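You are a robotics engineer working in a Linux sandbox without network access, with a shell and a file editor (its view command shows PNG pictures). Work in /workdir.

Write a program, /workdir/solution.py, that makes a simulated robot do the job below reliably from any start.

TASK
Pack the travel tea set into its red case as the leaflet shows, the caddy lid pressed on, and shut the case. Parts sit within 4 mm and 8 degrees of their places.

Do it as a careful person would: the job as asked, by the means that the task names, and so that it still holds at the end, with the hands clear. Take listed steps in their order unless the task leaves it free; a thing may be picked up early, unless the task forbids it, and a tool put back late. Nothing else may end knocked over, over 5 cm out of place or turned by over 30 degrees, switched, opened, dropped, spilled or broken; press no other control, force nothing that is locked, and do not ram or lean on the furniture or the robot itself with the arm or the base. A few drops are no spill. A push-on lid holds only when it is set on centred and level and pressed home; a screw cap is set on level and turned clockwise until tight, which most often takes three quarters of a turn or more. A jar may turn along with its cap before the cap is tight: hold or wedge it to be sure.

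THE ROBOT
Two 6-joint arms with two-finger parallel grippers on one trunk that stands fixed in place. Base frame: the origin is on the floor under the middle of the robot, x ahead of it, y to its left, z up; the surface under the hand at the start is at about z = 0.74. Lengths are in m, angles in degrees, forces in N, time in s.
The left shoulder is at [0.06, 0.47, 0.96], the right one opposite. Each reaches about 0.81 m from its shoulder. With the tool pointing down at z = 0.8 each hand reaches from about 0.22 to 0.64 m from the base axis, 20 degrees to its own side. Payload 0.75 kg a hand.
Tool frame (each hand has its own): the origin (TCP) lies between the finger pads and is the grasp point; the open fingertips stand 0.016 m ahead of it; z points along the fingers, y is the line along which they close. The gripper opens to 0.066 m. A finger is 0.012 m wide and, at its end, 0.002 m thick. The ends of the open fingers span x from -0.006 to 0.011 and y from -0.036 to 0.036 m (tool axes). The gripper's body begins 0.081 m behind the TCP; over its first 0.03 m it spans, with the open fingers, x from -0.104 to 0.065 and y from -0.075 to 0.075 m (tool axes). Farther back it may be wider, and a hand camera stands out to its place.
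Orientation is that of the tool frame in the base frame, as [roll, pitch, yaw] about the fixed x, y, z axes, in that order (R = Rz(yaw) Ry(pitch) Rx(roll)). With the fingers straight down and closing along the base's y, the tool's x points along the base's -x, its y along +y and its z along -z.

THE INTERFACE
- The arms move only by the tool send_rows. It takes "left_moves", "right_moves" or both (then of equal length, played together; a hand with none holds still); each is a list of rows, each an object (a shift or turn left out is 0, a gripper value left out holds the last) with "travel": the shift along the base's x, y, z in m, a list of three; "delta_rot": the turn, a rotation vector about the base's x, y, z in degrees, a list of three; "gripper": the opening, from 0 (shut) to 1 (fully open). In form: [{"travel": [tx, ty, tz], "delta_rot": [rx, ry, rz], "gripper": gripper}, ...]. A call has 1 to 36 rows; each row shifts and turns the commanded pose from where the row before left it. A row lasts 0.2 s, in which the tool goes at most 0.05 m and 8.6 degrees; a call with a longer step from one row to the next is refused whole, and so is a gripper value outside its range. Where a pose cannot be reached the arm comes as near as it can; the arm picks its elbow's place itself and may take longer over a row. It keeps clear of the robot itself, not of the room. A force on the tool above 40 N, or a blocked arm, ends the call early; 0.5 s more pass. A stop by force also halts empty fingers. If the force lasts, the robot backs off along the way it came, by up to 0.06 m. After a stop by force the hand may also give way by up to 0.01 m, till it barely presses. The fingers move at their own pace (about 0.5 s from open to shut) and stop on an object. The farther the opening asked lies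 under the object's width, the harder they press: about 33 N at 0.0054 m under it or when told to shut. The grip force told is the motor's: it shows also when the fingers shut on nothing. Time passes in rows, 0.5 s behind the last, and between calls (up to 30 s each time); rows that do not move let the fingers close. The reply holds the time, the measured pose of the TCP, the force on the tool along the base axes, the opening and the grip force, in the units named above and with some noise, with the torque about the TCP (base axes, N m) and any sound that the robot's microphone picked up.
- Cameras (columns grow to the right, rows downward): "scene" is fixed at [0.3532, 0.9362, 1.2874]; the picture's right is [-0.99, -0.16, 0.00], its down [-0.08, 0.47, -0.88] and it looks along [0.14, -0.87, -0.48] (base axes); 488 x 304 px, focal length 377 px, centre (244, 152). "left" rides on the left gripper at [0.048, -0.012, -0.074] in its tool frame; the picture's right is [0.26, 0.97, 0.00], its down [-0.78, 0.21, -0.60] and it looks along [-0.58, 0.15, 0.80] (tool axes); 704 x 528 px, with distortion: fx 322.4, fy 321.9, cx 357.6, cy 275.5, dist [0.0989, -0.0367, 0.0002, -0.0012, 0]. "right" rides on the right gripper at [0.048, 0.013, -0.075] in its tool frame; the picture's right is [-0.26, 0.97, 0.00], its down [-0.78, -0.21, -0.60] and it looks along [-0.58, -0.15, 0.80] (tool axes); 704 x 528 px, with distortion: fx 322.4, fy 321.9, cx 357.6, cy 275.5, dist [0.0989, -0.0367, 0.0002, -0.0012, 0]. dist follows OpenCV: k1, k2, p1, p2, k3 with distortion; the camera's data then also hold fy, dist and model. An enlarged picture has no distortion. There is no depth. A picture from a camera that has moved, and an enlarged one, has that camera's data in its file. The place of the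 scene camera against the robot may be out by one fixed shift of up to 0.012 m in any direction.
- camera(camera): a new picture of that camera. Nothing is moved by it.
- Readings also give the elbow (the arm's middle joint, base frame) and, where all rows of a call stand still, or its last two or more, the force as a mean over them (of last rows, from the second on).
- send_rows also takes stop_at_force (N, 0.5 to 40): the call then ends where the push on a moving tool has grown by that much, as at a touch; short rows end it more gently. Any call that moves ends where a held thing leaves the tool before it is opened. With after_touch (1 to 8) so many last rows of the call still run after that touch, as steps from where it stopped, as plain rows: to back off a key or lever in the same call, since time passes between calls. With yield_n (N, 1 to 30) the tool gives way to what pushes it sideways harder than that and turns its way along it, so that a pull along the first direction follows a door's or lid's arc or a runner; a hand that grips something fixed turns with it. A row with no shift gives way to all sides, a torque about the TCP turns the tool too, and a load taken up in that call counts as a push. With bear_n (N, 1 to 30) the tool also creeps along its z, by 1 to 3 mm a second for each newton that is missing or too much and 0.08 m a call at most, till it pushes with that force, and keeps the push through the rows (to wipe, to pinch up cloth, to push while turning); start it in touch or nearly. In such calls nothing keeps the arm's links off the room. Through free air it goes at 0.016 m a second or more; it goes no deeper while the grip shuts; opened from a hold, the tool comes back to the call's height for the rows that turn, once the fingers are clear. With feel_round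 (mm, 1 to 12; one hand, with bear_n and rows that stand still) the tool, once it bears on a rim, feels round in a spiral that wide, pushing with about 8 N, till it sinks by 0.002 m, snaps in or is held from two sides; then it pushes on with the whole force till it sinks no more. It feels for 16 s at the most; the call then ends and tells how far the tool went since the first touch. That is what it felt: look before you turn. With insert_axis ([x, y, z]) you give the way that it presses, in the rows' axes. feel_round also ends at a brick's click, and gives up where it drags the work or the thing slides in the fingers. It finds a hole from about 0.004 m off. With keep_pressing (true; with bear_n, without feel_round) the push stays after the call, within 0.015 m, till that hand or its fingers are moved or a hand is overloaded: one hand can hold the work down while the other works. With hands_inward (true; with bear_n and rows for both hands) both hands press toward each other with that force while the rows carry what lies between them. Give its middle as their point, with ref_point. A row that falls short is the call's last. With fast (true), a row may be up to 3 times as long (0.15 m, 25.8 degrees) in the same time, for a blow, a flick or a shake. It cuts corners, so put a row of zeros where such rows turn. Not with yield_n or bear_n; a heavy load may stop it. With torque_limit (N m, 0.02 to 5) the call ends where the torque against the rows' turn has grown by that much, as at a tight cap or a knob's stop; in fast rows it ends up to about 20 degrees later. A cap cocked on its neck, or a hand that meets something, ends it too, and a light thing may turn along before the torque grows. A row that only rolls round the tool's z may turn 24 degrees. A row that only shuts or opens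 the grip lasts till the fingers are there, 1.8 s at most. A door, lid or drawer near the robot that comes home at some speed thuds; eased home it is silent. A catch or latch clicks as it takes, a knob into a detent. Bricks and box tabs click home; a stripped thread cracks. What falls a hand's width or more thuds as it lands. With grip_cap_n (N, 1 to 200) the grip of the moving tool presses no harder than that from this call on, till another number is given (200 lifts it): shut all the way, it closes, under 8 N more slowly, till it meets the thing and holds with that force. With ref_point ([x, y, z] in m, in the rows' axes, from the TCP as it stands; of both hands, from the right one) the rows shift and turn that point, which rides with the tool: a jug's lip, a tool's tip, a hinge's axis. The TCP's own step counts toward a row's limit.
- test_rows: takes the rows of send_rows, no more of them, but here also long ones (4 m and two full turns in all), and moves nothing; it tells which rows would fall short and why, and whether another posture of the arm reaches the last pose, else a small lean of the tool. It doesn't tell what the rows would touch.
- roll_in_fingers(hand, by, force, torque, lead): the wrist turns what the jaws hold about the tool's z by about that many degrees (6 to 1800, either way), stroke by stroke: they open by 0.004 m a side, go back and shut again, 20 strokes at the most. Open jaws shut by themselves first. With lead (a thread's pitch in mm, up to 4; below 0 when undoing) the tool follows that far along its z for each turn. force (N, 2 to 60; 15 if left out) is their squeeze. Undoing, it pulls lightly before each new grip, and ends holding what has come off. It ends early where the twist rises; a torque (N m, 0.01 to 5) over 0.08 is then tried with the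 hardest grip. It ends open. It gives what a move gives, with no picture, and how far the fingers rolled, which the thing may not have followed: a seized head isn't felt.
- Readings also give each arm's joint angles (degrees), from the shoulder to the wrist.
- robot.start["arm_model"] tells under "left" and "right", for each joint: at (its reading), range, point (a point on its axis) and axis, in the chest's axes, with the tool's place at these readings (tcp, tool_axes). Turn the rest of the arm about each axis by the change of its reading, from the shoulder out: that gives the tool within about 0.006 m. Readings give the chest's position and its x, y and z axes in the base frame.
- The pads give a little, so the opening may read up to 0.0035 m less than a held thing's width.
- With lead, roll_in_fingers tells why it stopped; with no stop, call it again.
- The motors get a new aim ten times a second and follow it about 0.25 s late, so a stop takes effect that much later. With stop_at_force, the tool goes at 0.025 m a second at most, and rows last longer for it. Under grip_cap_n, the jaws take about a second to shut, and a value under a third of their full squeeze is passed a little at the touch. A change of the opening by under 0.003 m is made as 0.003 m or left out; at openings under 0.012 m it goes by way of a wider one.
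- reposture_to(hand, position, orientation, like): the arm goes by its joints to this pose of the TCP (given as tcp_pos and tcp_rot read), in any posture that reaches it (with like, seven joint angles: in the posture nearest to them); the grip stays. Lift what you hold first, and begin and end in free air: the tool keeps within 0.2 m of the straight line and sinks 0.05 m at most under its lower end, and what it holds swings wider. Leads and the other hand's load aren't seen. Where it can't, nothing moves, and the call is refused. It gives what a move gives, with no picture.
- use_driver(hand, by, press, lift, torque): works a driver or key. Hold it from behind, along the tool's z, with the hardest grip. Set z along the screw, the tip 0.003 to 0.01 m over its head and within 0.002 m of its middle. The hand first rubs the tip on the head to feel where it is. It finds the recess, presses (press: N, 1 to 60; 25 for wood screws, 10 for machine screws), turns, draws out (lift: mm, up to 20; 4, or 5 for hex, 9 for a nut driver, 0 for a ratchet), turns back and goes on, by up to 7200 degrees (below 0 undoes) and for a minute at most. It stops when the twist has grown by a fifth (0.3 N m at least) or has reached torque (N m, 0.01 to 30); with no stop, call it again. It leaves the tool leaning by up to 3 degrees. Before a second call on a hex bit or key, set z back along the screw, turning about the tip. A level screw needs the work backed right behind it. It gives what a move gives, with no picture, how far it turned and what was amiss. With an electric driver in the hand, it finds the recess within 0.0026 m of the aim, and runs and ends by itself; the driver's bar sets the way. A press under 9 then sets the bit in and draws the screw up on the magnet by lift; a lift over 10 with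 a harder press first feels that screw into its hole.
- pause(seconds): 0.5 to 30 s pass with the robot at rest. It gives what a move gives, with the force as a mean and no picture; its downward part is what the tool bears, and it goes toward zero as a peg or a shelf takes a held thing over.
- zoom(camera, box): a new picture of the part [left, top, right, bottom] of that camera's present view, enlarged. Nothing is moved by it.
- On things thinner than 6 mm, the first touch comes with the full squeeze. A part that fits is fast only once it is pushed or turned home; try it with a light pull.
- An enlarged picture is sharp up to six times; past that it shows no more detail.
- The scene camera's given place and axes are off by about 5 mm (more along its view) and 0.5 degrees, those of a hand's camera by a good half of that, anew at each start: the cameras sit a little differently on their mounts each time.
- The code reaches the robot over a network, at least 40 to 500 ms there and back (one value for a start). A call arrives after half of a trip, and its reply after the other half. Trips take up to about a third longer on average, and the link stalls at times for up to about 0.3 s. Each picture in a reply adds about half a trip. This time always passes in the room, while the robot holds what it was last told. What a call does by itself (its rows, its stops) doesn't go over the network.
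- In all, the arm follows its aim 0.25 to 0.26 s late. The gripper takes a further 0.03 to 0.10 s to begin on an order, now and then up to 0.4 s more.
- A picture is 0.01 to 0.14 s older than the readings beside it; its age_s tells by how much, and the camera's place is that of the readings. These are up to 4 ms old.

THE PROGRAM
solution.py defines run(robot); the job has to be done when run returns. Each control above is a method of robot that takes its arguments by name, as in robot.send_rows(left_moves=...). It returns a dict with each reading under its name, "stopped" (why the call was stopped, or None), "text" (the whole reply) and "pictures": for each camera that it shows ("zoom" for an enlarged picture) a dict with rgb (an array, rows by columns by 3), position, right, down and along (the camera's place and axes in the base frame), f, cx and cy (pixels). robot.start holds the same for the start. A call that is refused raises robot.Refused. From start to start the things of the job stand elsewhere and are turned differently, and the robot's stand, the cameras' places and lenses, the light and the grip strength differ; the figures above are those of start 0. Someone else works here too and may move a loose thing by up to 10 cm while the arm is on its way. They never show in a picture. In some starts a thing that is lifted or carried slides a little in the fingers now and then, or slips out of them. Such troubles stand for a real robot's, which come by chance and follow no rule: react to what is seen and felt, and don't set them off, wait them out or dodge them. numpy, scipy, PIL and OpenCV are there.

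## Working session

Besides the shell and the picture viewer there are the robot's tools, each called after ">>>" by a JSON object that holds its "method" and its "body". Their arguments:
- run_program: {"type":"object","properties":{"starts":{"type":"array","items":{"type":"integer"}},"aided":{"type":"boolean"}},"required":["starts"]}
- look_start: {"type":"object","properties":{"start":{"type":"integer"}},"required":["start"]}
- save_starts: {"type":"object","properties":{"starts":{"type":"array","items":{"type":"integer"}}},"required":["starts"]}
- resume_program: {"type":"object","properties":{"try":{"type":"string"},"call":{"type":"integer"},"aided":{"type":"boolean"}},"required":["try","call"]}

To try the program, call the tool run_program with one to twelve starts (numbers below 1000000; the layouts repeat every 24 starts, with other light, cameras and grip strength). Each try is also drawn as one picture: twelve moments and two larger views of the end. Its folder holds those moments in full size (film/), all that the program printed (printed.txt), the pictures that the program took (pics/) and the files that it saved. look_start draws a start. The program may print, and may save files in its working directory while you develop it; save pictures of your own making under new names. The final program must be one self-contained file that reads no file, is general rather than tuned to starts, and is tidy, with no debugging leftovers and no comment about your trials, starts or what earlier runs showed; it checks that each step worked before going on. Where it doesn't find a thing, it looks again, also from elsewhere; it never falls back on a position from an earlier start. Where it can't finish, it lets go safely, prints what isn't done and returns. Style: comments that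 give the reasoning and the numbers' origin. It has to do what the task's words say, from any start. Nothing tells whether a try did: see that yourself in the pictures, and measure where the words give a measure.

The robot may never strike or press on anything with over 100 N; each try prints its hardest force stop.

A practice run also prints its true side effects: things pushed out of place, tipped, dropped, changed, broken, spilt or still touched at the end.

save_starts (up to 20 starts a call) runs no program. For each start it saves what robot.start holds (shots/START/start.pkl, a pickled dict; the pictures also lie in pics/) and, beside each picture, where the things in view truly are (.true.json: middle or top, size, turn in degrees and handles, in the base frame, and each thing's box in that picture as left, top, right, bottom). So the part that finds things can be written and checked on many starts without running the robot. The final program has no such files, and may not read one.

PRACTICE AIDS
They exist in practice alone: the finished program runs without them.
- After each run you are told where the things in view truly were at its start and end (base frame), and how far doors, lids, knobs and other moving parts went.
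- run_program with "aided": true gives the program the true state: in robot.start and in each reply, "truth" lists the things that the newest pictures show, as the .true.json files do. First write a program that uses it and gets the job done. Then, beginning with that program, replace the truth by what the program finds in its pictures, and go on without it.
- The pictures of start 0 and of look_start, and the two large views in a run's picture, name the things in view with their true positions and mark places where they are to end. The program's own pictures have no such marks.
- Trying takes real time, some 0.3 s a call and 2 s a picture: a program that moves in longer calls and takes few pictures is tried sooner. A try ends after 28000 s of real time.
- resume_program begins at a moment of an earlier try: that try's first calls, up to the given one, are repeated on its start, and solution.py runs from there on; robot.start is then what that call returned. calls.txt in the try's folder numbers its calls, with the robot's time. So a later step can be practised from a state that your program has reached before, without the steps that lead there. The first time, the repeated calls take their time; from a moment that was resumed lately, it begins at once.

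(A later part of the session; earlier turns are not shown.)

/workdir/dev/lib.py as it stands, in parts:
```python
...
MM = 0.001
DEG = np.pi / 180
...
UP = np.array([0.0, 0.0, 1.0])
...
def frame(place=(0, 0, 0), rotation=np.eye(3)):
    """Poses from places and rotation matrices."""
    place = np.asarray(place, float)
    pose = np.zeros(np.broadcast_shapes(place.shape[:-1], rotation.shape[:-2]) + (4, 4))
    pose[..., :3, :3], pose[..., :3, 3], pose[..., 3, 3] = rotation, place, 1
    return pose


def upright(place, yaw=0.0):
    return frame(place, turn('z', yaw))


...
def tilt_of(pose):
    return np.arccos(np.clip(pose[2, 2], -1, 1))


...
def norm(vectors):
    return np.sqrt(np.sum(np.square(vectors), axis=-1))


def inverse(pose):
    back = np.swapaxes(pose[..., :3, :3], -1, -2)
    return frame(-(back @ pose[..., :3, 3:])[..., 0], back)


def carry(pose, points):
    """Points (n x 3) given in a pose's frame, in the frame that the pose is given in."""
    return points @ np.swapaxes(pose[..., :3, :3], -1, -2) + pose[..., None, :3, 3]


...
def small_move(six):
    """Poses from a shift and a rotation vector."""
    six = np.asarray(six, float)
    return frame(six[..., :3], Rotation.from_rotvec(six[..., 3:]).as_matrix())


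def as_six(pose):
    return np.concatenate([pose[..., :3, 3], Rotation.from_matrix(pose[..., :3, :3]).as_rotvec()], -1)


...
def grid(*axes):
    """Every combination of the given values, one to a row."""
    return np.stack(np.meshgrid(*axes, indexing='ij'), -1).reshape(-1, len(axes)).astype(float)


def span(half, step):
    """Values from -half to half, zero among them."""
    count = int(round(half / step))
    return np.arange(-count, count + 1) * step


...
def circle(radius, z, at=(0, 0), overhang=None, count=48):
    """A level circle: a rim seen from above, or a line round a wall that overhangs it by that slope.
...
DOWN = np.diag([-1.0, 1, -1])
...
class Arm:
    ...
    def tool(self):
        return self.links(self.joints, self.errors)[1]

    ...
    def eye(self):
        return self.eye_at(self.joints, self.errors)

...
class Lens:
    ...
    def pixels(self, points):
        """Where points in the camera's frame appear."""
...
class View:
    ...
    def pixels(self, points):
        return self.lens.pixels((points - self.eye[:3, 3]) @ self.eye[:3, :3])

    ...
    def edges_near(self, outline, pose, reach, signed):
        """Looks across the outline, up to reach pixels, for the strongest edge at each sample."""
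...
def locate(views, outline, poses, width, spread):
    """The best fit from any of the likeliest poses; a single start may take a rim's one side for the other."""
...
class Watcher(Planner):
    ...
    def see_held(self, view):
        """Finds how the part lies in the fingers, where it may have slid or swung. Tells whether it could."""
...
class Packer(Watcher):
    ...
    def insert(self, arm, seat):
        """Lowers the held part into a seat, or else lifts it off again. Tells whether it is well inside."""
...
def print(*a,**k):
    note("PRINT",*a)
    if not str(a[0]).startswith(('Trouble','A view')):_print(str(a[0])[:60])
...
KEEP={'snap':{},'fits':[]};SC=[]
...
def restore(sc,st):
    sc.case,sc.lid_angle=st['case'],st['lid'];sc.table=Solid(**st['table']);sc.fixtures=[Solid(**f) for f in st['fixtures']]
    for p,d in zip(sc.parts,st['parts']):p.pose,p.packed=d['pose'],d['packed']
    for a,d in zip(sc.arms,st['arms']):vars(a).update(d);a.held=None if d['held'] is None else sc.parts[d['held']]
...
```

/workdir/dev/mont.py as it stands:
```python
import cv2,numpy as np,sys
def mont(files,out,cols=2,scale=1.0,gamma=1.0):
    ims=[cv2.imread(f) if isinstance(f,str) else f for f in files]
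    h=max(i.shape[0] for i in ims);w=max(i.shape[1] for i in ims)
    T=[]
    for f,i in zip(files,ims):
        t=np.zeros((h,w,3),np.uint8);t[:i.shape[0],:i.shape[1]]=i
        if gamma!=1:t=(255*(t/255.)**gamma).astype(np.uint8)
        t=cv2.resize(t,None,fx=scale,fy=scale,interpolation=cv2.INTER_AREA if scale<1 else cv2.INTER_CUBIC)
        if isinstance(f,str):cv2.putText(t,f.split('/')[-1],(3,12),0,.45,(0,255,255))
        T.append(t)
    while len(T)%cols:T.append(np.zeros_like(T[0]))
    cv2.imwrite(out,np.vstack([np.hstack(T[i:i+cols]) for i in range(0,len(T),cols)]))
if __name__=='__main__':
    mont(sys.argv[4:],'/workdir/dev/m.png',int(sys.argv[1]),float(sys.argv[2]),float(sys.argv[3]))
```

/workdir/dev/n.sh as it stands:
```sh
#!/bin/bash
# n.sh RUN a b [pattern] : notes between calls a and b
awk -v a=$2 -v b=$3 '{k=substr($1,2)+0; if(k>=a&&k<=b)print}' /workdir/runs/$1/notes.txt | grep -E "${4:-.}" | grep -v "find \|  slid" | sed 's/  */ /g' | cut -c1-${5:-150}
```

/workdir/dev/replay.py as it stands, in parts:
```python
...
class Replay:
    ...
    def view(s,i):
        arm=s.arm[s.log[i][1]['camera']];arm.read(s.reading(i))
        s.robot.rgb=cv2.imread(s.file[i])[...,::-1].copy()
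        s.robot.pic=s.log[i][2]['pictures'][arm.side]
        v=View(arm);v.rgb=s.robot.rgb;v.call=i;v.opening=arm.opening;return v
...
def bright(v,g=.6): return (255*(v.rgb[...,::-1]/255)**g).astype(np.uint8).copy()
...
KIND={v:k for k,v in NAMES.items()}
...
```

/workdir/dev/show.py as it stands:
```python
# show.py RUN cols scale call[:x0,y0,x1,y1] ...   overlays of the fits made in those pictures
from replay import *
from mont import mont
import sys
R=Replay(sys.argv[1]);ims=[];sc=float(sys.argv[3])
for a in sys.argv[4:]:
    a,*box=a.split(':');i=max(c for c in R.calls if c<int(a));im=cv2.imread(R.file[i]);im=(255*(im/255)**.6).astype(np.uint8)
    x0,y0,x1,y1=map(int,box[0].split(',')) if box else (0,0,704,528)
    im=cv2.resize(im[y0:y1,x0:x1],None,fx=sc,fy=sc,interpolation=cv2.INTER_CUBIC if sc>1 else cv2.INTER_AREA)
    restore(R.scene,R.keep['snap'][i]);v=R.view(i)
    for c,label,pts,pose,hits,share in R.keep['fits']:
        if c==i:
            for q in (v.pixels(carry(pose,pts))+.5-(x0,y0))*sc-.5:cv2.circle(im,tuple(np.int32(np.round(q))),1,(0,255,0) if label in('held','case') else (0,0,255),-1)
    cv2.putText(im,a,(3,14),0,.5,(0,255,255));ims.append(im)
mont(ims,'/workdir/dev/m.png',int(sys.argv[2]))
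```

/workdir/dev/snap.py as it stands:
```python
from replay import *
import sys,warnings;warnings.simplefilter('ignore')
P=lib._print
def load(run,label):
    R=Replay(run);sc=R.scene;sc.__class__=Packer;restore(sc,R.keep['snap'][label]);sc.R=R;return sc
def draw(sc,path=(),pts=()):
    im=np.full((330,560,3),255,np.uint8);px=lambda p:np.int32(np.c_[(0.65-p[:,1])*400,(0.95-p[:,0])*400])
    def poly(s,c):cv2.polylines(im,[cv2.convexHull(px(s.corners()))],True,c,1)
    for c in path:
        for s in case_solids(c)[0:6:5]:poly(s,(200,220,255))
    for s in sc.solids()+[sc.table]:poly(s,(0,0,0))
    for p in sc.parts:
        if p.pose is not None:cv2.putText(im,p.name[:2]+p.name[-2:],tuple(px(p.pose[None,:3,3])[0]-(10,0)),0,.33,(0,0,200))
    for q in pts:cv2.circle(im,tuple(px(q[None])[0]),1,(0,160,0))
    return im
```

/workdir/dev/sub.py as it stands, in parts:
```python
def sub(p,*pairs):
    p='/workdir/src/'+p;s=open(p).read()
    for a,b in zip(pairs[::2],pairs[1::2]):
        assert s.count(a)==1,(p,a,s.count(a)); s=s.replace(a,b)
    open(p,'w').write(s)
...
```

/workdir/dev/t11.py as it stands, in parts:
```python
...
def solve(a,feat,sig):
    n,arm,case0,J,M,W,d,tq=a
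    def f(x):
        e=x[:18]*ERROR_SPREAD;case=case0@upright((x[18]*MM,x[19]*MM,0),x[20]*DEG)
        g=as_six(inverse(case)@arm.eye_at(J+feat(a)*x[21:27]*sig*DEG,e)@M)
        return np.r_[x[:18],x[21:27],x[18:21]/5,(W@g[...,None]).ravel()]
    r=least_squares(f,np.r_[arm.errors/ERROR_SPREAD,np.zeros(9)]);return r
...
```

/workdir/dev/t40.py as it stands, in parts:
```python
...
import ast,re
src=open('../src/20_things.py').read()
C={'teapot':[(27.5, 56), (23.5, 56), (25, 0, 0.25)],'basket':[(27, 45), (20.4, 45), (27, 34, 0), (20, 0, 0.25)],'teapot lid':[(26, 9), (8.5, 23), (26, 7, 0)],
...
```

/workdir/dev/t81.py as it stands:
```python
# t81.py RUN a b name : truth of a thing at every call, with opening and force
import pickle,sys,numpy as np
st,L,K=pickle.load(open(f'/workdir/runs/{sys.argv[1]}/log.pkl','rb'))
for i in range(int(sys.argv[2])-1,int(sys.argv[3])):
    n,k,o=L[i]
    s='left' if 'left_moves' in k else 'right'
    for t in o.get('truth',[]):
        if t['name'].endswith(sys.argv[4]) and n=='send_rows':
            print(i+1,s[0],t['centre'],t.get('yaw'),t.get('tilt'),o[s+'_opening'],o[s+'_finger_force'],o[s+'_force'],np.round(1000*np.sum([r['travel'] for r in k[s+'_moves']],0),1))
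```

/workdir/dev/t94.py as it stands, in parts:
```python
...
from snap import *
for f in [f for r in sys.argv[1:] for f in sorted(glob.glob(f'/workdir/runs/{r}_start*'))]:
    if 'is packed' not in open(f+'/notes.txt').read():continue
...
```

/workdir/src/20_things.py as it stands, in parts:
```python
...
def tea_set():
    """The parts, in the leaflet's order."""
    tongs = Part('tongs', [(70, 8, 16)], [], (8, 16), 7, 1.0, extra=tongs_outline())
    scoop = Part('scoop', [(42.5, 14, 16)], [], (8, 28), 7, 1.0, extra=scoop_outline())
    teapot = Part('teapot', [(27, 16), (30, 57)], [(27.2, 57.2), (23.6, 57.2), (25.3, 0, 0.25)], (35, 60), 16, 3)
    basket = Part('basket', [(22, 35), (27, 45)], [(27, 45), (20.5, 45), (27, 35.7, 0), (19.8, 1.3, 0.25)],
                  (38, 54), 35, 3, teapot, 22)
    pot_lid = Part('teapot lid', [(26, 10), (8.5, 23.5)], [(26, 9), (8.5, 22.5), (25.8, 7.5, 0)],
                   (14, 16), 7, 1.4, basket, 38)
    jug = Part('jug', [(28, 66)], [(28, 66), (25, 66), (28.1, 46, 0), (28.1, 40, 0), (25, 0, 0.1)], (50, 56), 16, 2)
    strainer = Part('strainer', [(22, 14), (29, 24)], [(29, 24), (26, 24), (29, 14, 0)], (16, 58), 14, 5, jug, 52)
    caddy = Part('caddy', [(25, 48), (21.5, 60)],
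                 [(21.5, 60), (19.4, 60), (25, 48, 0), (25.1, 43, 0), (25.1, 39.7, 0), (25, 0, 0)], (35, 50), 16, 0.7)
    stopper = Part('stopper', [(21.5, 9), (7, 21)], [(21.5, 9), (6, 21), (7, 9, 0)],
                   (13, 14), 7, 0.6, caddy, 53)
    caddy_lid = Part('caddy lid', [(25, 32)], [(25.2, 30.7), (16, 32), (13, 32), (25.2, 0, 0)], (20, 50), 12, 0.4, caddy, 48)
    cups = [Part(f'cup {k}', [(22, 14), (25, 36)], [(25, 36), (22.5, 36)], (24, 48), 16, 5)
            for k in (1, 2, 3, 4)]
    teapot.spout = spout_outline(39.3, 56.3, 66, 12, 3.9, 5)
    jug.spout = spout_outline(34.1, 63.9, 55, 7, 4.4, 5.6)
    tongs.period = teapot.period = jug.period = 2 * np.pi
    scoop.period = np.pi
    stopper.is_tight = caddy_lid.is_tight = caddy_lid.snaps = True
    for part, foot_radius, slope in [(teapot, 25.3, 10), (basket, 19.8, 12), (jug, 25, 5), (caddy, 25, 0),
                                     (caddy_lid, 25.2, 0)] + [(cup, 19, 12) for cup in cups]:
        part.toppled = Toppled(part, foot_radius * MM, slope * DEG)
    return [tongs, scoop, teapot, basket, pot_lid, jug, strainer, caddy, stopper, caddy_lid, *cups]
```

```bash
cd /workdir && bash dev/n.sh 034_start54 360 548 . 120 | grep -v "  low [0-9]" | head -50; python3 dev/t81.py 034_start54 385 428 "teapot lid" | awk '{k=$3$4$5$7; if(k!=p)print; p=k}' | cut -c1-110 | tail -24
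```

```text
[365] low 8 0.7,-0.1,4.8 0.7,-0.1,3.6 -0.1,0.6,1.5 0.2,0.4,1.5 0.7,-0.4,1.3 0.7,-0.5,0.6 0.4,-0.6,0.1 
[383] low 19 0.9,-1.4,1.7 2.1,-1.0,1.2 2.2,-1.1,1.1 2.1,-0.9,1.1 2.2,-0.9,1.1 2.4,-1.0,1.1 2.1,-0.9,1.4 
[388] see case 28/28 [0.,0.4,-0.1,-0.,-0.,-0.] 
[388] see basket 109/114 [-0.6,-0.3,-0.,0.,-0.,60.] 
[388] ===== pack teapot lid t 592.20 
[388] plan teapot lid right cost=3.03 direct=3.03 grip=[0.,45.,0.] via=None
[390] see teapot lid 90/116 [0.3,2.,0.4,-0.1,-0.,0.] 
[396] low 6 -0.4,-1.3,17.8 -0.0,-0.1,14.5 -1.1,0.1,6.9 -1.2,0.3,1.5 -0.9,0.1,0.7 0.4,0.3,-0.3 
[398] see teapot lid 63/104 [1.1,-2.2,-0.6,-0.,-0.,-0.1] 
[399] opening 15.60 width 16.00 
[401] see held 56/84 [1.7,-0.7,-0.3,0.6,1.6,-0.5] 
[402] low way 52 1.39 
[405] see held 49/80 [0.5,-0.2,-0.5,0.2,-10.9,-0.2] 
[405] see case 6/6 [0.8,-0.9,-0.,-0.,-0.,-0.] 
[405] see basket 71/73 [-0.1,-1.2,-0.1,0.,-0.,61.6] 
[407] low 2 0.2,-0.9,6.4 -1.0,-2.5,-4.9 
[409] low 3 -1.0,-2.5,0.6 -0.2,-1.6,5.0 -0.1,-1.6,5.4 
[411] see held 50/78 [2.2,0.4,-1.9,0.4,-11.9,-0.3] 
[411] see case 19/19 [0.8,-0.3,-0.3,-0.,-0.,0.1] 
[411] see basket 17/18 [0.4,-2.3,-0.,0.,-0.,61.6] 
[415] settle 3 [-28.73,-35.87,-12.25] 
[415] low 1 -28.9,-36.1,-6.7 
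[415] low 1 -28.9,-36.1,-1.2 
[419] low 5 -28.9,-36.1,2.8 -28.8,-36.0,3.0 -27.9,-35.2,2.8 -27.8,-35.0,3.0 -27.1,-34.0,3.8 
[424] see case 57/57 [-0.4,0.4,-0.1,0.,0.,0.1] 
[424] see teapot lid 39/83 [1.1,-0.2,-0.,0.,0.,130.] 
[424] hue 0.31 
[424] PRINT Trouble: the teapot lid is not where it was 
[428] see case 239/239 [-0.1,0.3,-0.2,-0.,0.,-0.2] 
[434] see teapot lid 132/350 [-0.1,0.4,0.,-0.,-0.,-0.1] 
[434] hue 0.31 
[440] see teapot lid 124/288 [-0.3,0.8,0.,-0.,0.,0.1] 
[440] hue 0.31 
[453] see teapot lid 204/622 [-0.3,1.4,-0.1,-0.,-0.,0.4] 
[453] hue 0.30 
[466] see teapot lid 195/504 [-0.1,0.7,-0.,-0.,-0.,-0.] 
[466] hue 0.30 
[494] see teapot lid 316/905 [-0.2,1.,-0.1,0.,-0.,-0.2] 
[494] hue 0.30 
[494] PRINT Trouble: the teapot lid is nowhere to be seen 
[498] see case 234/234 [-0.9,0.5,0.1,-0.,-0.,0.] 
[504] see teapot lid 123/302 [-0.3,2.4,0.,-0.,0.,-0.] 
[504] hue 0.29 
[510] see teapot lid 114/343 [-0.7,2.3,0.,-0.,0.,0.] 
[510] hue 0.29 
[523] see teapot lid 152/454 [-0.,1.4,-0.1,-0.,0.,-0.] 
[523] hue 0.30 
[523] taken teapot lid 0.14 
[523] ===== pack teapot lid'' t 865.10 
[523] plan teapot lid right cost=2.93 direct=2.93 grip=[0.,45.,0.] via=None
385 l [0.4, -0.428, 0.752] -125.0 0 0.066 0.0 [-1.7, 0.0, -0.9] [0. 0. 0.]
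397 r [0.401, -0.428, 0.752] -125.0 0 0.0289 0.0 [5.6, 2.6, -2.5] [-1.2  1.2  3.9]
399 r [0.4, -0.428, 0.752] -124.0 0 0.0156 25.4 [4.4, 1.9, 0.1] [0. 0. 0.]
400 r [0.399, -0.429, 0.773] -125.0 0 0.0156 25.8 [-1.7, -2.1, -0.7] [-0.1 -0.2 22.6]
402 l [0.399, -0.428, 0.773] -125.0 0 0.066 0.0 [-1.7, 0.4, -2.3] [-199.9  372.9   48.3]
403 r [0.537, -0.094, 0.812] -44.0 8 0.0156 25.8 [-7.5, -7.9, 3.0] [134.5 325.9  42.6]
404 r [0.514, 0.091, 0.851] -6.0 1 0.0156 25.6 [-4.8, -6.4, -2.9] [-23.5 176.9  54.6]
406 r [0.516, 0.09, 0.842] -5.0 9 0.0156 25.7 [8.2, 11.3, -2.2] [ 4.2  1.9 -6.6]
407 r [0.515, 0.088, 0.831] -5.0 9 0.0156 25.8 [15.7, 20.9, -4.0] [-0.1  0.6 -3. ]
408 r [0.516, 0.089, 0.836] -5.0 9 0.0156 26.1 [-3.5, -5.7, -3.2] [ 0.   0.2 -1. ]
410 r [0.512, 0.088, 0.832] -5.0 10 0.0156 25.9 [15.2, 19.8, -2.6] [-2.1 -1.9 -1.8]
412 r [0.492, 0.059, 0.834] -3.0 2 0.0156 25.6 [-6.1, -8.9, 0.3] [-23.2 -30.8 -12. ]
413 r [0.494, 0.062, 0.83] -4.0 21 0.0156 25.2 [10.8, 14.2, -0.4] [1.3 1.4 6. ]
414 r [0.496, 0.063, 0.843] -5.0 22 0.0156 26.0 [1.7, 1.7, 2.9] [ 0.8 -0.6 -0. ]
415 r [0.495, 0.061, 0.829] -5.0 24 0.0156 25.3 [9.4, 12.1, -1.8] [ 0.3 -0.2  0. ]
417 r [0.495, 0.062, 0.829] -5.0 24 0.0156 25.4 [7.3, 9.4, 1.7] [ 0.4  0.2 -2.7]
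419 r [0.496, 0.063, 0.83] -5.0 24 0.0156 25.6 [-0.2, 0.0, 1.5] [ 0.4  0.2 -2.7]
420 r [0.495, 0.062, 0.83] -5.0 25 0.0156 25.9 [-8.0, -9.4, -1.7] [-1.8 -1.1  5.1]
421 r [0.493, 0.055, 0.796] -22.0 77 0.0286 0.0 [-5.8, -7.8, -2.0] [0. 0. 0.]
```

```bash
cd /workdir && python3 dev/show.py 034_start54 3 2.2 401:230,170,490,370 405:230,170,490,370 411:230,170,490,370
```

```text
(no output)
```

View /workdir/dev/m.png

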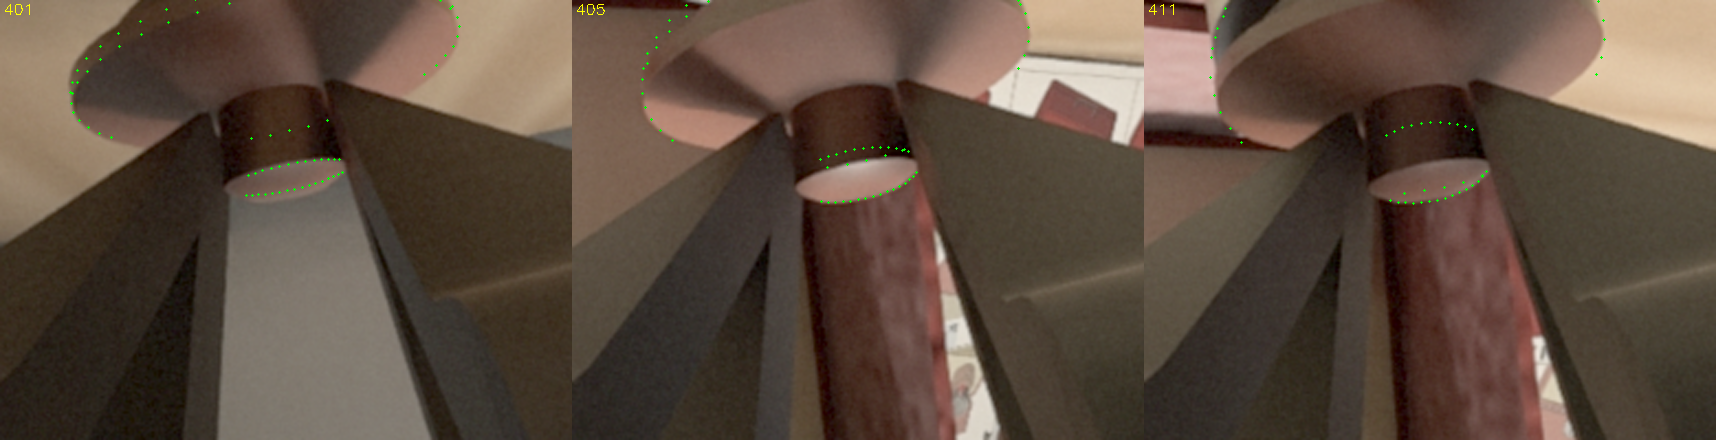

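```bash
cd /workdir && cat > dev/t95.py <<'E'
# see_held replayed against the true tilt
from snap import *
import collections
res=[]
for f in [f for r in sys.argv[1:] for f in sorted(glob.glob(f'/workdir/runs/{r}_start*'))]:
    R=Replay(f);sc=R.scene;sc.__class__=Packer;last={}
    for c,label,pts,pose,hits,share in R.keep['fits']:
        if label!='held':continue
        restore(sc,R.keep['snap'][c]);v=R.view(c);arm=v.arm;p=arm.held
        k=R.calls.index(c)
        if last.get('k')==k-1:arm.hold=last['hold']
        before=arm.hold;tilt0=tilt_of(before@frame((0,0,0),DOWN))
        T=[t for t in R.log[c][2].get('truth',[]) if KIND.get(t['name'])==p.kind and norm(t['centre']-arm.tool[:3,3])<.07]
        ok=sc.see_held(v);last=dict(k=k,hold=arm.hold);sh=KEEP['fits'][-1][-1]
        if T:res.append((f[14:17]+'_'+f[23:],c+1,p.kind,round(tilt0/DEG),round(tilt_of(p.pose)/DEG),T[0].get('tilt',0),round(sh,2),round(norm(as_six(inverse(before)@arm.hold)[3:])/DEG)))
        KEEP['snap'].clear()
pickle.dump(res,open(f'/tmp/held_{sys.argv[1]}.pkl','wb'))
E
cat > dev/t95.sh <<'E'
cd /workdir; (python3 dev/t95.py 029 030 032 & python3 dev/t95.py 033 034; wait)
python3 - <<'X'
import pickle,numpy as np
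res=sum((pickle.load(open(f'/tmp/held_{r}.pkl','rb')) for r in('029','033')),[])
print(len(res),'; '.join('%s %.2f/%.2f'%(k,*np.percentile([r[6] for r in res if r[2]==k],(5,50))) for k in sorted({r[2] for r in res})))
for r in res:
    if abs(r[4]-r[5])>3:print(*r)
X
E
time bash dev/t95.sh
```

```text
980 basket 0.92/0.96; caddy 0.77/0.88; caddy lid 0.92/0.99; cup 0.81/0.96; jug 0.81/0.89; scoop 0.81/0.88; stopper 0.81/0.89; strainer 0.91/0.97; teapot 0.77/0.90; teapot lid 0.64/0.75; tongs 0.82/0.90
029_28 88 tongs 5 4 0 0.9 3
030_34 338 teapot lid 25 5 1 0.73 5
030_35 144 tongs 1 3 180 0.83 3
030_35 148 tongs 4 1 177 0.86 0
030_36 91 tongs 16 6 0 0.78 5
030_36 93 tongs 20 1 5 0.79 1
030_40 282 teapot lid 20 4 0 0.78 3
030_43 130 scoop 5 3 7 0.97 2
033_48 732 stopper 32 10 1 0.83 10
033_55 119 tongs 10 4 0 0.85 3
033_55 338 teapot lid 47 4 0 0.63 5
033_56 631 stopper 16 8 0 0.84 8
034_54 405 teapot lid 47 10 1 0.61 11
real	0m25.616s
user	0m42.252s
sys	0m2.519s
```

```bash
cd /workdir && cat > dev/t96.py <<'E'
# held fits redone, with overlays: RUN call ...
from snap import *
from mont import mont
ims=[]
for run,c in zip(sys.argv[1::2],sys.argv[2::2]):
    c=int(c)-1;R=Replay(run);sc=R.scene;sc.__class__=Packer;restore(sc,R.keep['snap'][c]);v=R.view(c);sc.see_held(v);_,_,pts,pose,h,s=KEEP['fits'][-1]
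    p=v.arm.held;q=v.pixels(p.pose[:3,3]+.008*UP);x0,y0=int(q[0])-100,int(q[1])-75;S=4
    im=cv2.resize(bright(v)[y0:y0+150,x0:x0+200],None,fx=S,fy=S,interpolation=cv2.INTER_CUBIC)
    for q in (v.pixels(carry(pose,pts))+.5-(x0,y0))*S-.5:cv2.circle(im,tuple(np.int32(np.round(q))),1,(0,255,0),-1)
    cv2.putText(im,f'{run} {c+1} {s:.2f}',(3,14),0,.5,(0,255,255));ims.append(im)
mont(ims,'/workdir/dev/m.png',2)
E
python3 dev/t96.py 034_start54 401 033_start55 338 030_start34 338 030_start40 282
```

```text
(no output)
```

View /workdir/dev/m.png

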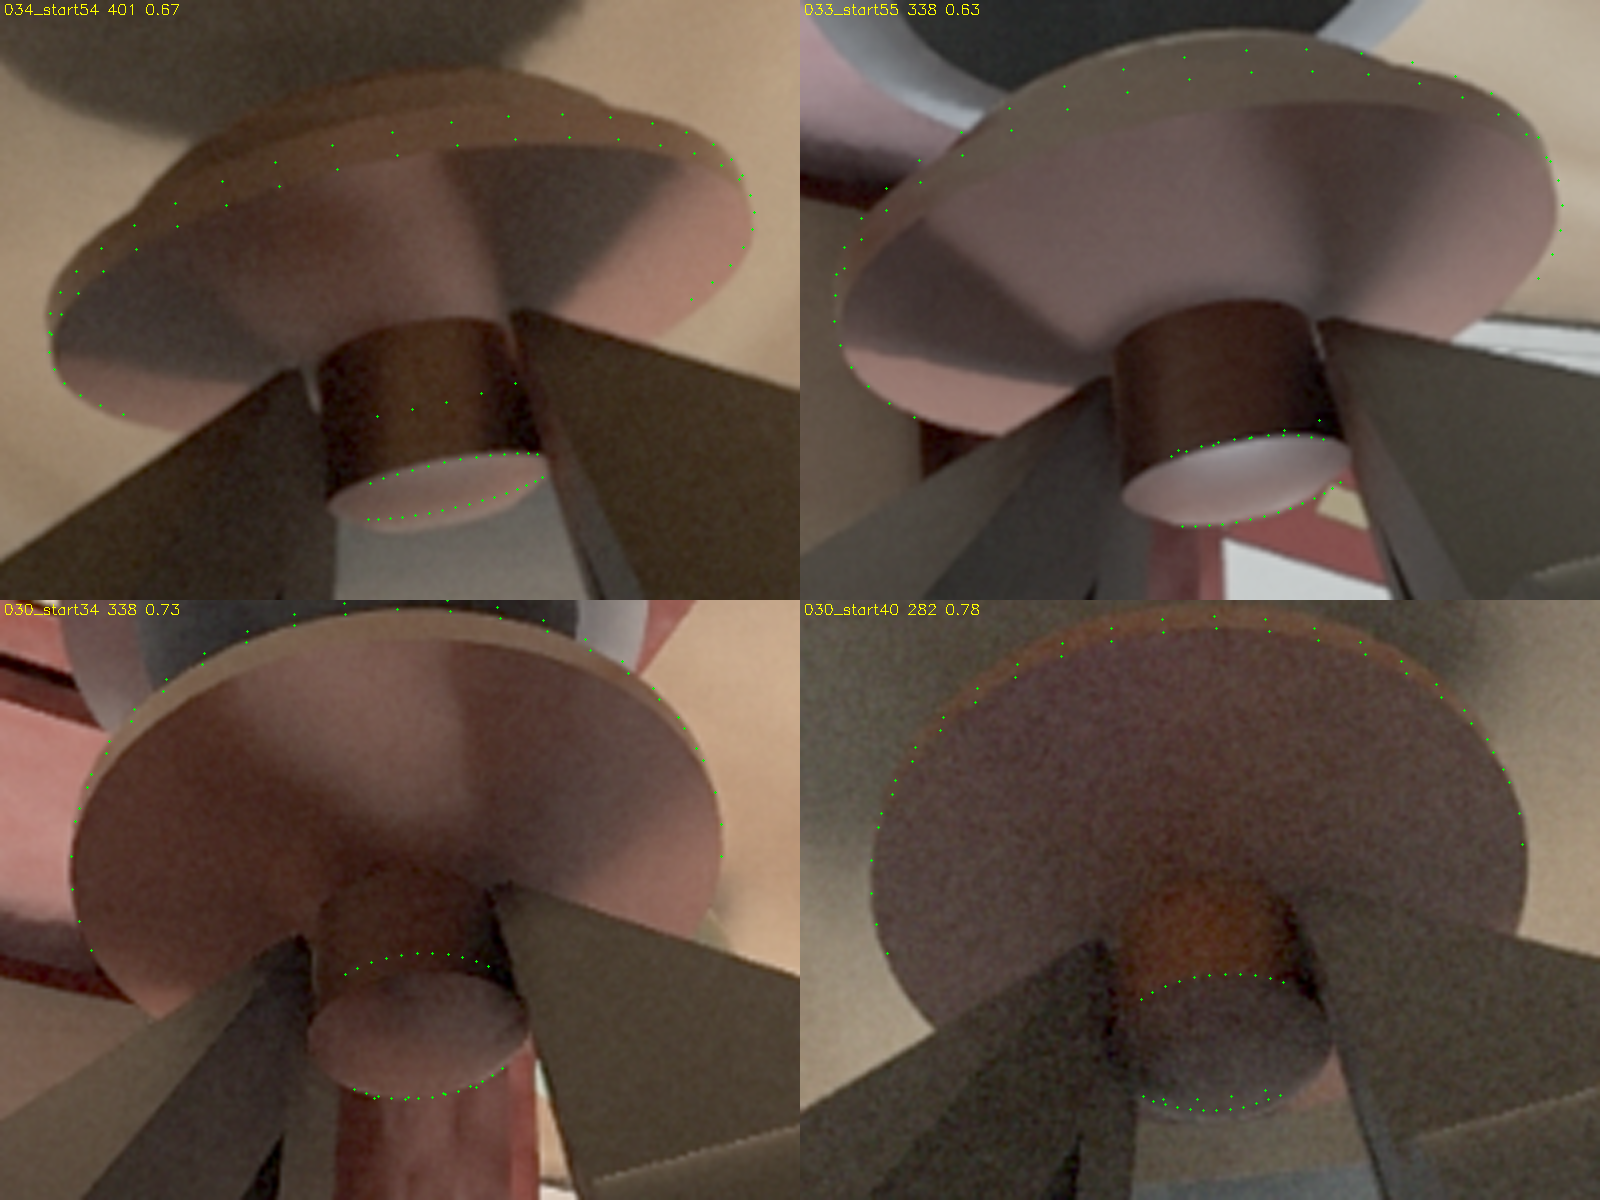

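```bash
cd /workdir && cat > dev/t97.py <<'E'
# ring sizes from held views of upright parts: t97.py kind "rings"
from snap import *
kind=sys.argv[1];rings=[list(r) for r in eval(sys.argv[2])];D=[]
for f in [f for r in ('030','033') for f in sorted(glob.glob(f'/workdir/runs/{r}_start*'))]:
    R=Replay(f);sc=R.scene
    for c,label,pts,pose,hits,share in R.keep['fits']:
        if label not in('held',kind):continue
        restore(sc,R.keep['snap'][c]);arm=R.arm[R.log[c][1]['camera']]
        if label=='held' and arm.held.kind!=kind:continue
        T=[t for t in R.log[c][2].get('truth',[]) if KIND.get(t['name'])==kind]
        if not T or T[0].get('tilt',0)>1:continue
        v=R.view(c);q=arm.held.pose if label=='held' else pose
        if norm(q[:3,3]-v.eye[:3,3])<.15:D.append([v,upright(q[:3,3],0)])
def out(r):return np.concatenate([circle(x[0]*MM,x[1]*MM,(0,0),*x[2:]) for x in r])
SP=[3*MM]*3+[.7*DEG]*3;sh=span(2,1)*MM
for it in range(5):
    o=out(rings);F=[]
    for d in D:
        f=locate([d[0]],o,d[1]@frame(grid(sh,sh,sh)),1.5,SP);d[1]=upright(f.pose[:3,3],0);F.append(f)
    A=np.zeros((2*len(rings),)*2);b=np.zeros(len(A));per=np.zeros((len(rings),2))
    for (v,_),f in zip(D,F):
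        at,n,found,seen=v.edges_near(o,f.pose,3,False)
        g=lambda pose,o:np.sum((v.pixels(carry(pose,o[found,0]))-at[found])*n[found],-1)
        g0=g(f.pose,o);J=[(g(f.pose@small_move(1e-5*e),o)-g0)/1e-5 for e in np.eye(6)];K=[]
        for i in range(len(rings)):
            for j in (0,1):
                r=[list(x) for x in rings];r[i][j]+=.01;K.append((g(f.pose,out(r))-g0)/.01)
            m=np.arange(len(o))//48==i;per[i]+=np.sum(np.abs(g0[m[found]])<1.3),seen[m].sum()
        J,K=np.array(J),np.array(K);w=1/(1+(g0/.7)**2);H=np.linalg.inv(J*w@J.T+np.diag(np.array(SP)**-2.))
        A+=K*w@K.T-K*w@J.T@H@(J*w)@K.T;b+=K*w@g0-K*w@J.T@H@(J*w)@g0
    P(len(D),'share %.3f'%np.mean([f.share for f in F]),[tuple(np.round(r,1).tolist()) for r in rings],np.round(per[:,0]/np.maximum(per[:,1],1),2))
    reg=np.ones(len(A))*3;reg[1]=1e6;reg[0]=1e6
    d=-np.linalg.solve(A+np.diag(reg),b)
    for i,r in enumerate(rings):r[0]+=d[2*i];r[1]+=d[2*i+1]
E
(python3 dev/t97.py "teapot lid" "[(26,10),(8,24),(26,7,0),(8,10,0),(19,0,1.0)]" > /tmp/a.txt 2>&1 & python3 dev/t97.py stopper "[(21.5,9),(6,21),(7,9,0),(21.5,7,0),(18.8,0,0.45)]" >/tmp/b.txt 2>&1; wait); cat /tmp/a.txt /tmp/b.txt; python3 dev/t96.py 033_start48 732 033_start56 631 033_start48 717 033_start56 628
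```

```text
103 share 0.624 [(26, 10), (8, 24), (26, 7, 0), (8, 10, 0), (19.0, 0.0, 1.0)] [0.7  0.72 0.54 0.29 0.24]
103 share 0.643 [(26.0, 10.0), (8.1, 23.9), (26.0, 7.1, 0.0), (7.9, 10.0, 0.0), (19.0, 0.2, 1.0)] [0.7  0.72 0.61 0.29 0.38]
103 share 0.657 [(26.0, 10.0), (8.1, 23.8), (26.0, 7.3, 0.0), (7.8, 10.0, 0.0), (19.0, 0.5, 1.0)] [0.72 0.71 0.67 0.28 0.4 ]
103 share 0.696 [(26.0, 10.0), (8.2, 23.6), (25.9, 7.3, 0.0), (7.7, 9.9, 0.0), (18.6, 0.4, 1.0)] [0.77 0.78 0.77 0.27 0.57]
103 share 0.762 [(26.0, 10.0), (8.4, 23.3), (25.9, 7.3, 0.0), (7.6, 9.6, 0.0), (18.5, 0.4, 1.0)] [0.81 0.85 0.82 0.26 0.58]
165 share 0.799 [(21.5, 9.0), (6, 21), (7, 9, 0), (21.5, 7.0, 0.0), (18.8, 0.0, 0.4)] [0.89 0.78 0.87 0.65 0.14]
165 share 0.836 [(21.5, 9.0), (6.0, 21.1), (6.9, 8.9, 0.0), (21.3, 6.8, 0.0), (18.3, 0.0, 0.4)] [0.91 0.78 0.87 0.7  0.61]
165 share 0.852 [(21.5, 9.0), (6.0, 21.1), (6.9, 8.9, 0.0), (21.2, 6.7, 0.0), (18.4, 0.4, 0.4)] [0.91 0.78 0.87 0.71 0.8 ]
165 share 0.854 [(21.5, 9.0), (6.0, 21.1), (6.9, 8.9, 0.0), (21.2, 6.7, 0.0), (18.5, 0.6, 0.4)] [0.92 0.78 0.87 0.71 0.81]
165 share 0.854 [(21.5, 9.0), (6.0, 21.1), (6.9, 8.9, 0.0), (21.2, 6.7, 0.0), (18.5, 0.7, 0.4)] [0.92 0.78 0.87 0.71 0.8 ]Traceback (most recent call last):
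  File "/workdir/dev/t96.py", line 6, in <module>
    c=int(c)-1;R=Replay(run);sc=R.scene;sc.__class__=Packer;restore(sc,R.keep['snap'][c]);v=R.view(c);sc.see_held(v);_,_,pts,pose,h,s=KEEP['fits'][-1]
                                                                                                      ~~~~~~~~~~~^^^
  File "/workdir/dev/lib.py", line 1973, in see_held
    self.feel_held(arm)
    ~~~~~~~~~~~~~~^^^^^
  File "/workdir/dev/lib.py", line 1965, in feel_held
    part.pose = arm.tool @ arm.hold
    ^^^^^^^^^
AttributeError: 'NoneType' object has no attribute 'pose' and no __dict__ for setting new attributes
```

```bash
cd /workdir && python3 - <<'E'
import pickle,collections,numpy as np,glob
S=collections.defaultdict(collections.Counter)
for f in sorted(glob.glob('runs/033_start*'))[:6]:
    st,L,K=pickle.load(open(f+'/log.pkl','rb'))
    for t in st['truth']:S[t['name']][str({k:v for k,v in t.items() if k in('size','foot_top_z')})]+=1
for k,v in S.items():print(k,v.most_common(2))
print(t.keys())
E
(python3 dev/t97.py "teapot lid" "[(25,10),(8,23),(25,7,0),(18,0,1.0)]" > /tmp/a.txt 2>&1 & python3 dev/t97.py "teapot lid" "[(26,10),(8.4,23.3),(25.9,7.3,0),(18.5,0.4,1.0)]" >/tmp/b.txt 2>&1; wait); cat /tmp/a.txt /tmp/b.txt
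```

```text
tea case [("{'size': [0.316, 0.226, 0.032], 'foot_top_z': [0.74, 0.772]}", 6)]
clay teapot [("{'size': [0.06, 0.074, 0.059], 'foot_top_z': [0.74, 0.799]}", 6)]
infuser basket [("{'size': [0.054, 0.054, 0.045], 'foot_top_z': [0.74, 0.785]}", 6)]
porcelain jug [("{'size': [0.056, 0.066, 0.067], 'foot_top_z': [0.74, 0.807]}", 6)]
brass strainer [("{'size': [0.058, 0.058, 0.024], 'foot_top_z': [0.74, 0.764]}", 6)]
small tea caddy [("{'size': [0.05, 0.05, 0.06], 'foot_top_z': [0.74, 0.8]}", 6)]
caddy stopper [("{'size': [0.043, 0.043, 0.021], 'foot_top_z': [0.74, 0.761]}", 6)]
small tea cup [("{'size': [0.05, 0.05, 0.036], 'foot_top_z': [0.74, 0.776]}", 24)]
bamboo tongs [("{'size': [0.14, 0.016, 0.016], 'foot_top_z': [0.74, 0.756]}", 6)]
caddy lid [("{'size': [0.05, 0.05, 0.032], 'foot_top_z': [0.74, 0.772]}", 6)]
tea case lid [('{}', 5)]
bamboo scoop [("{'size': [0.085, 0.028, 0.016], 'foot_top_z': [0.74, 0.756]}", 5)]
teapot lid [("{'size': [0.052, 0.052, 0.024], 'foot_top_z': [0.74, 0.764]}", 4)]
dict_keys(['name', 'centre', 'size', 'yaw', 'tilt', 'foot_top_z'])
103 share 0.777 [(25, 10), (8, 23), (25, 7, 0), (18.0, 0.0, 1.0)] [0.76 0.85 0.68 0.21]
103 share 0.857 [(25.0, 10.0), (8.1, 22.7), (24.9, 7.3, 0.0), (18.1, 0.6, 1.0)] [0.82 0.86 0.82 0.35]
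103 share 0.862 [(25.0, 10.0), (8.1, 22.6), (24.9, 7.4, 0.0), (17.8, 0.8, 1.0)] [0.83 0.86 0.81 0.57]
103 share 0.863 [(25.0, 10.0), (8.1, 22.5), (24.9, 7.4, 0.0), (17.7, 0.8, 1.0)] [0.83 0.86 0.81 0.62]
103 share 0.863 [(25.0, 10.0), (8.1, 22.5), (24.9, 7.4, 0.0), (17.7, 0.8, 1.0)] [0.83 0.86 0.81 0.63]
103 share 0.858 [(26, 10), (8.4, 23.3), (25.9, 7.3, 0.0), (18.5, 0.4, 1.0)] [0.82 0.86 0.82 0.57]
103 share 0.860 [(26.0, 10.0), (8.5, 23.1), (25.9, 7.3, 0.0), (18.4, 0.4, 1.0)] [0.82 0.86 0.81 0.6 ]
103 share 0.861 [(26.0, 10.0), (8.5, 23.0), (25.9, 7.3, 0.0), (18.4, 0.4, 1.0)] [0.83 0.86 0.81 0.62]
103 share 0.860 [(26.0, 10.0), (8.5, 23.0), (25.9, 7.3, 0.0), (18.4, 0.4, 1.0)] [0.83 0.87 0.81 0.61]
103 share 0.860 [(26.0, 10.0), (8.5, 23.0), (25.9, 7.3, 0.0), (18.4, 0.4, 1.0)] [0.83 0.87 0.81 0.62]
```

```bash
cd /workdir && python3 - <<'E'
import sys;sys.path.insert(0,'dev')
from sub import *
sub('20_things.py',"""[(26, 9), (8.5, 22.5), (25.8, 7.5, 0)],
                   (14, 16)""","""[(26, 10), (8.5, 23.1), (25.9, 7.3, 0), (18.4, 0.4, 1.1)],
                   (14, 17)""","[(21.5, 9), (6, 21), (7, 9, 0)],","[(21.5, 9), (6, 21), (7, 9, 0), (21.2, 6.7, 0), (18.5, 0.6, 0.5)],")
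E
python3 dev/build.py; bash dev/t95.sh
```

```text
2593 lines
980 basket 0.92/0.96; caddy 0.77/0.88; caddy lid 0.92/0.99; cup 0.81/0.96; jug 0.81/0.89; scoop 0.81/0.88; stopper 0.79/0.87; strainer 0.91/0.97; teapot 0.77/0.90; teapot lid 0.75/0.90; tongs 0.82/0.90
029_28 88 tongs 5 4 0 0.9 3
030_35 144 tongs 1 3 180 0.83 3
030_35 148 tongs 4 1 177 0.86 0
030_36 91 tongs 16 6 0 0.78 5
030_36 93 tongs 20 1 5 0.79 1
030_43 130 scoop 5 3 7 0.97 2
033_55 119 tongs 10 4 0 0.85 3
033_55 338 teapot lid 46 4 0 0.7 4
```

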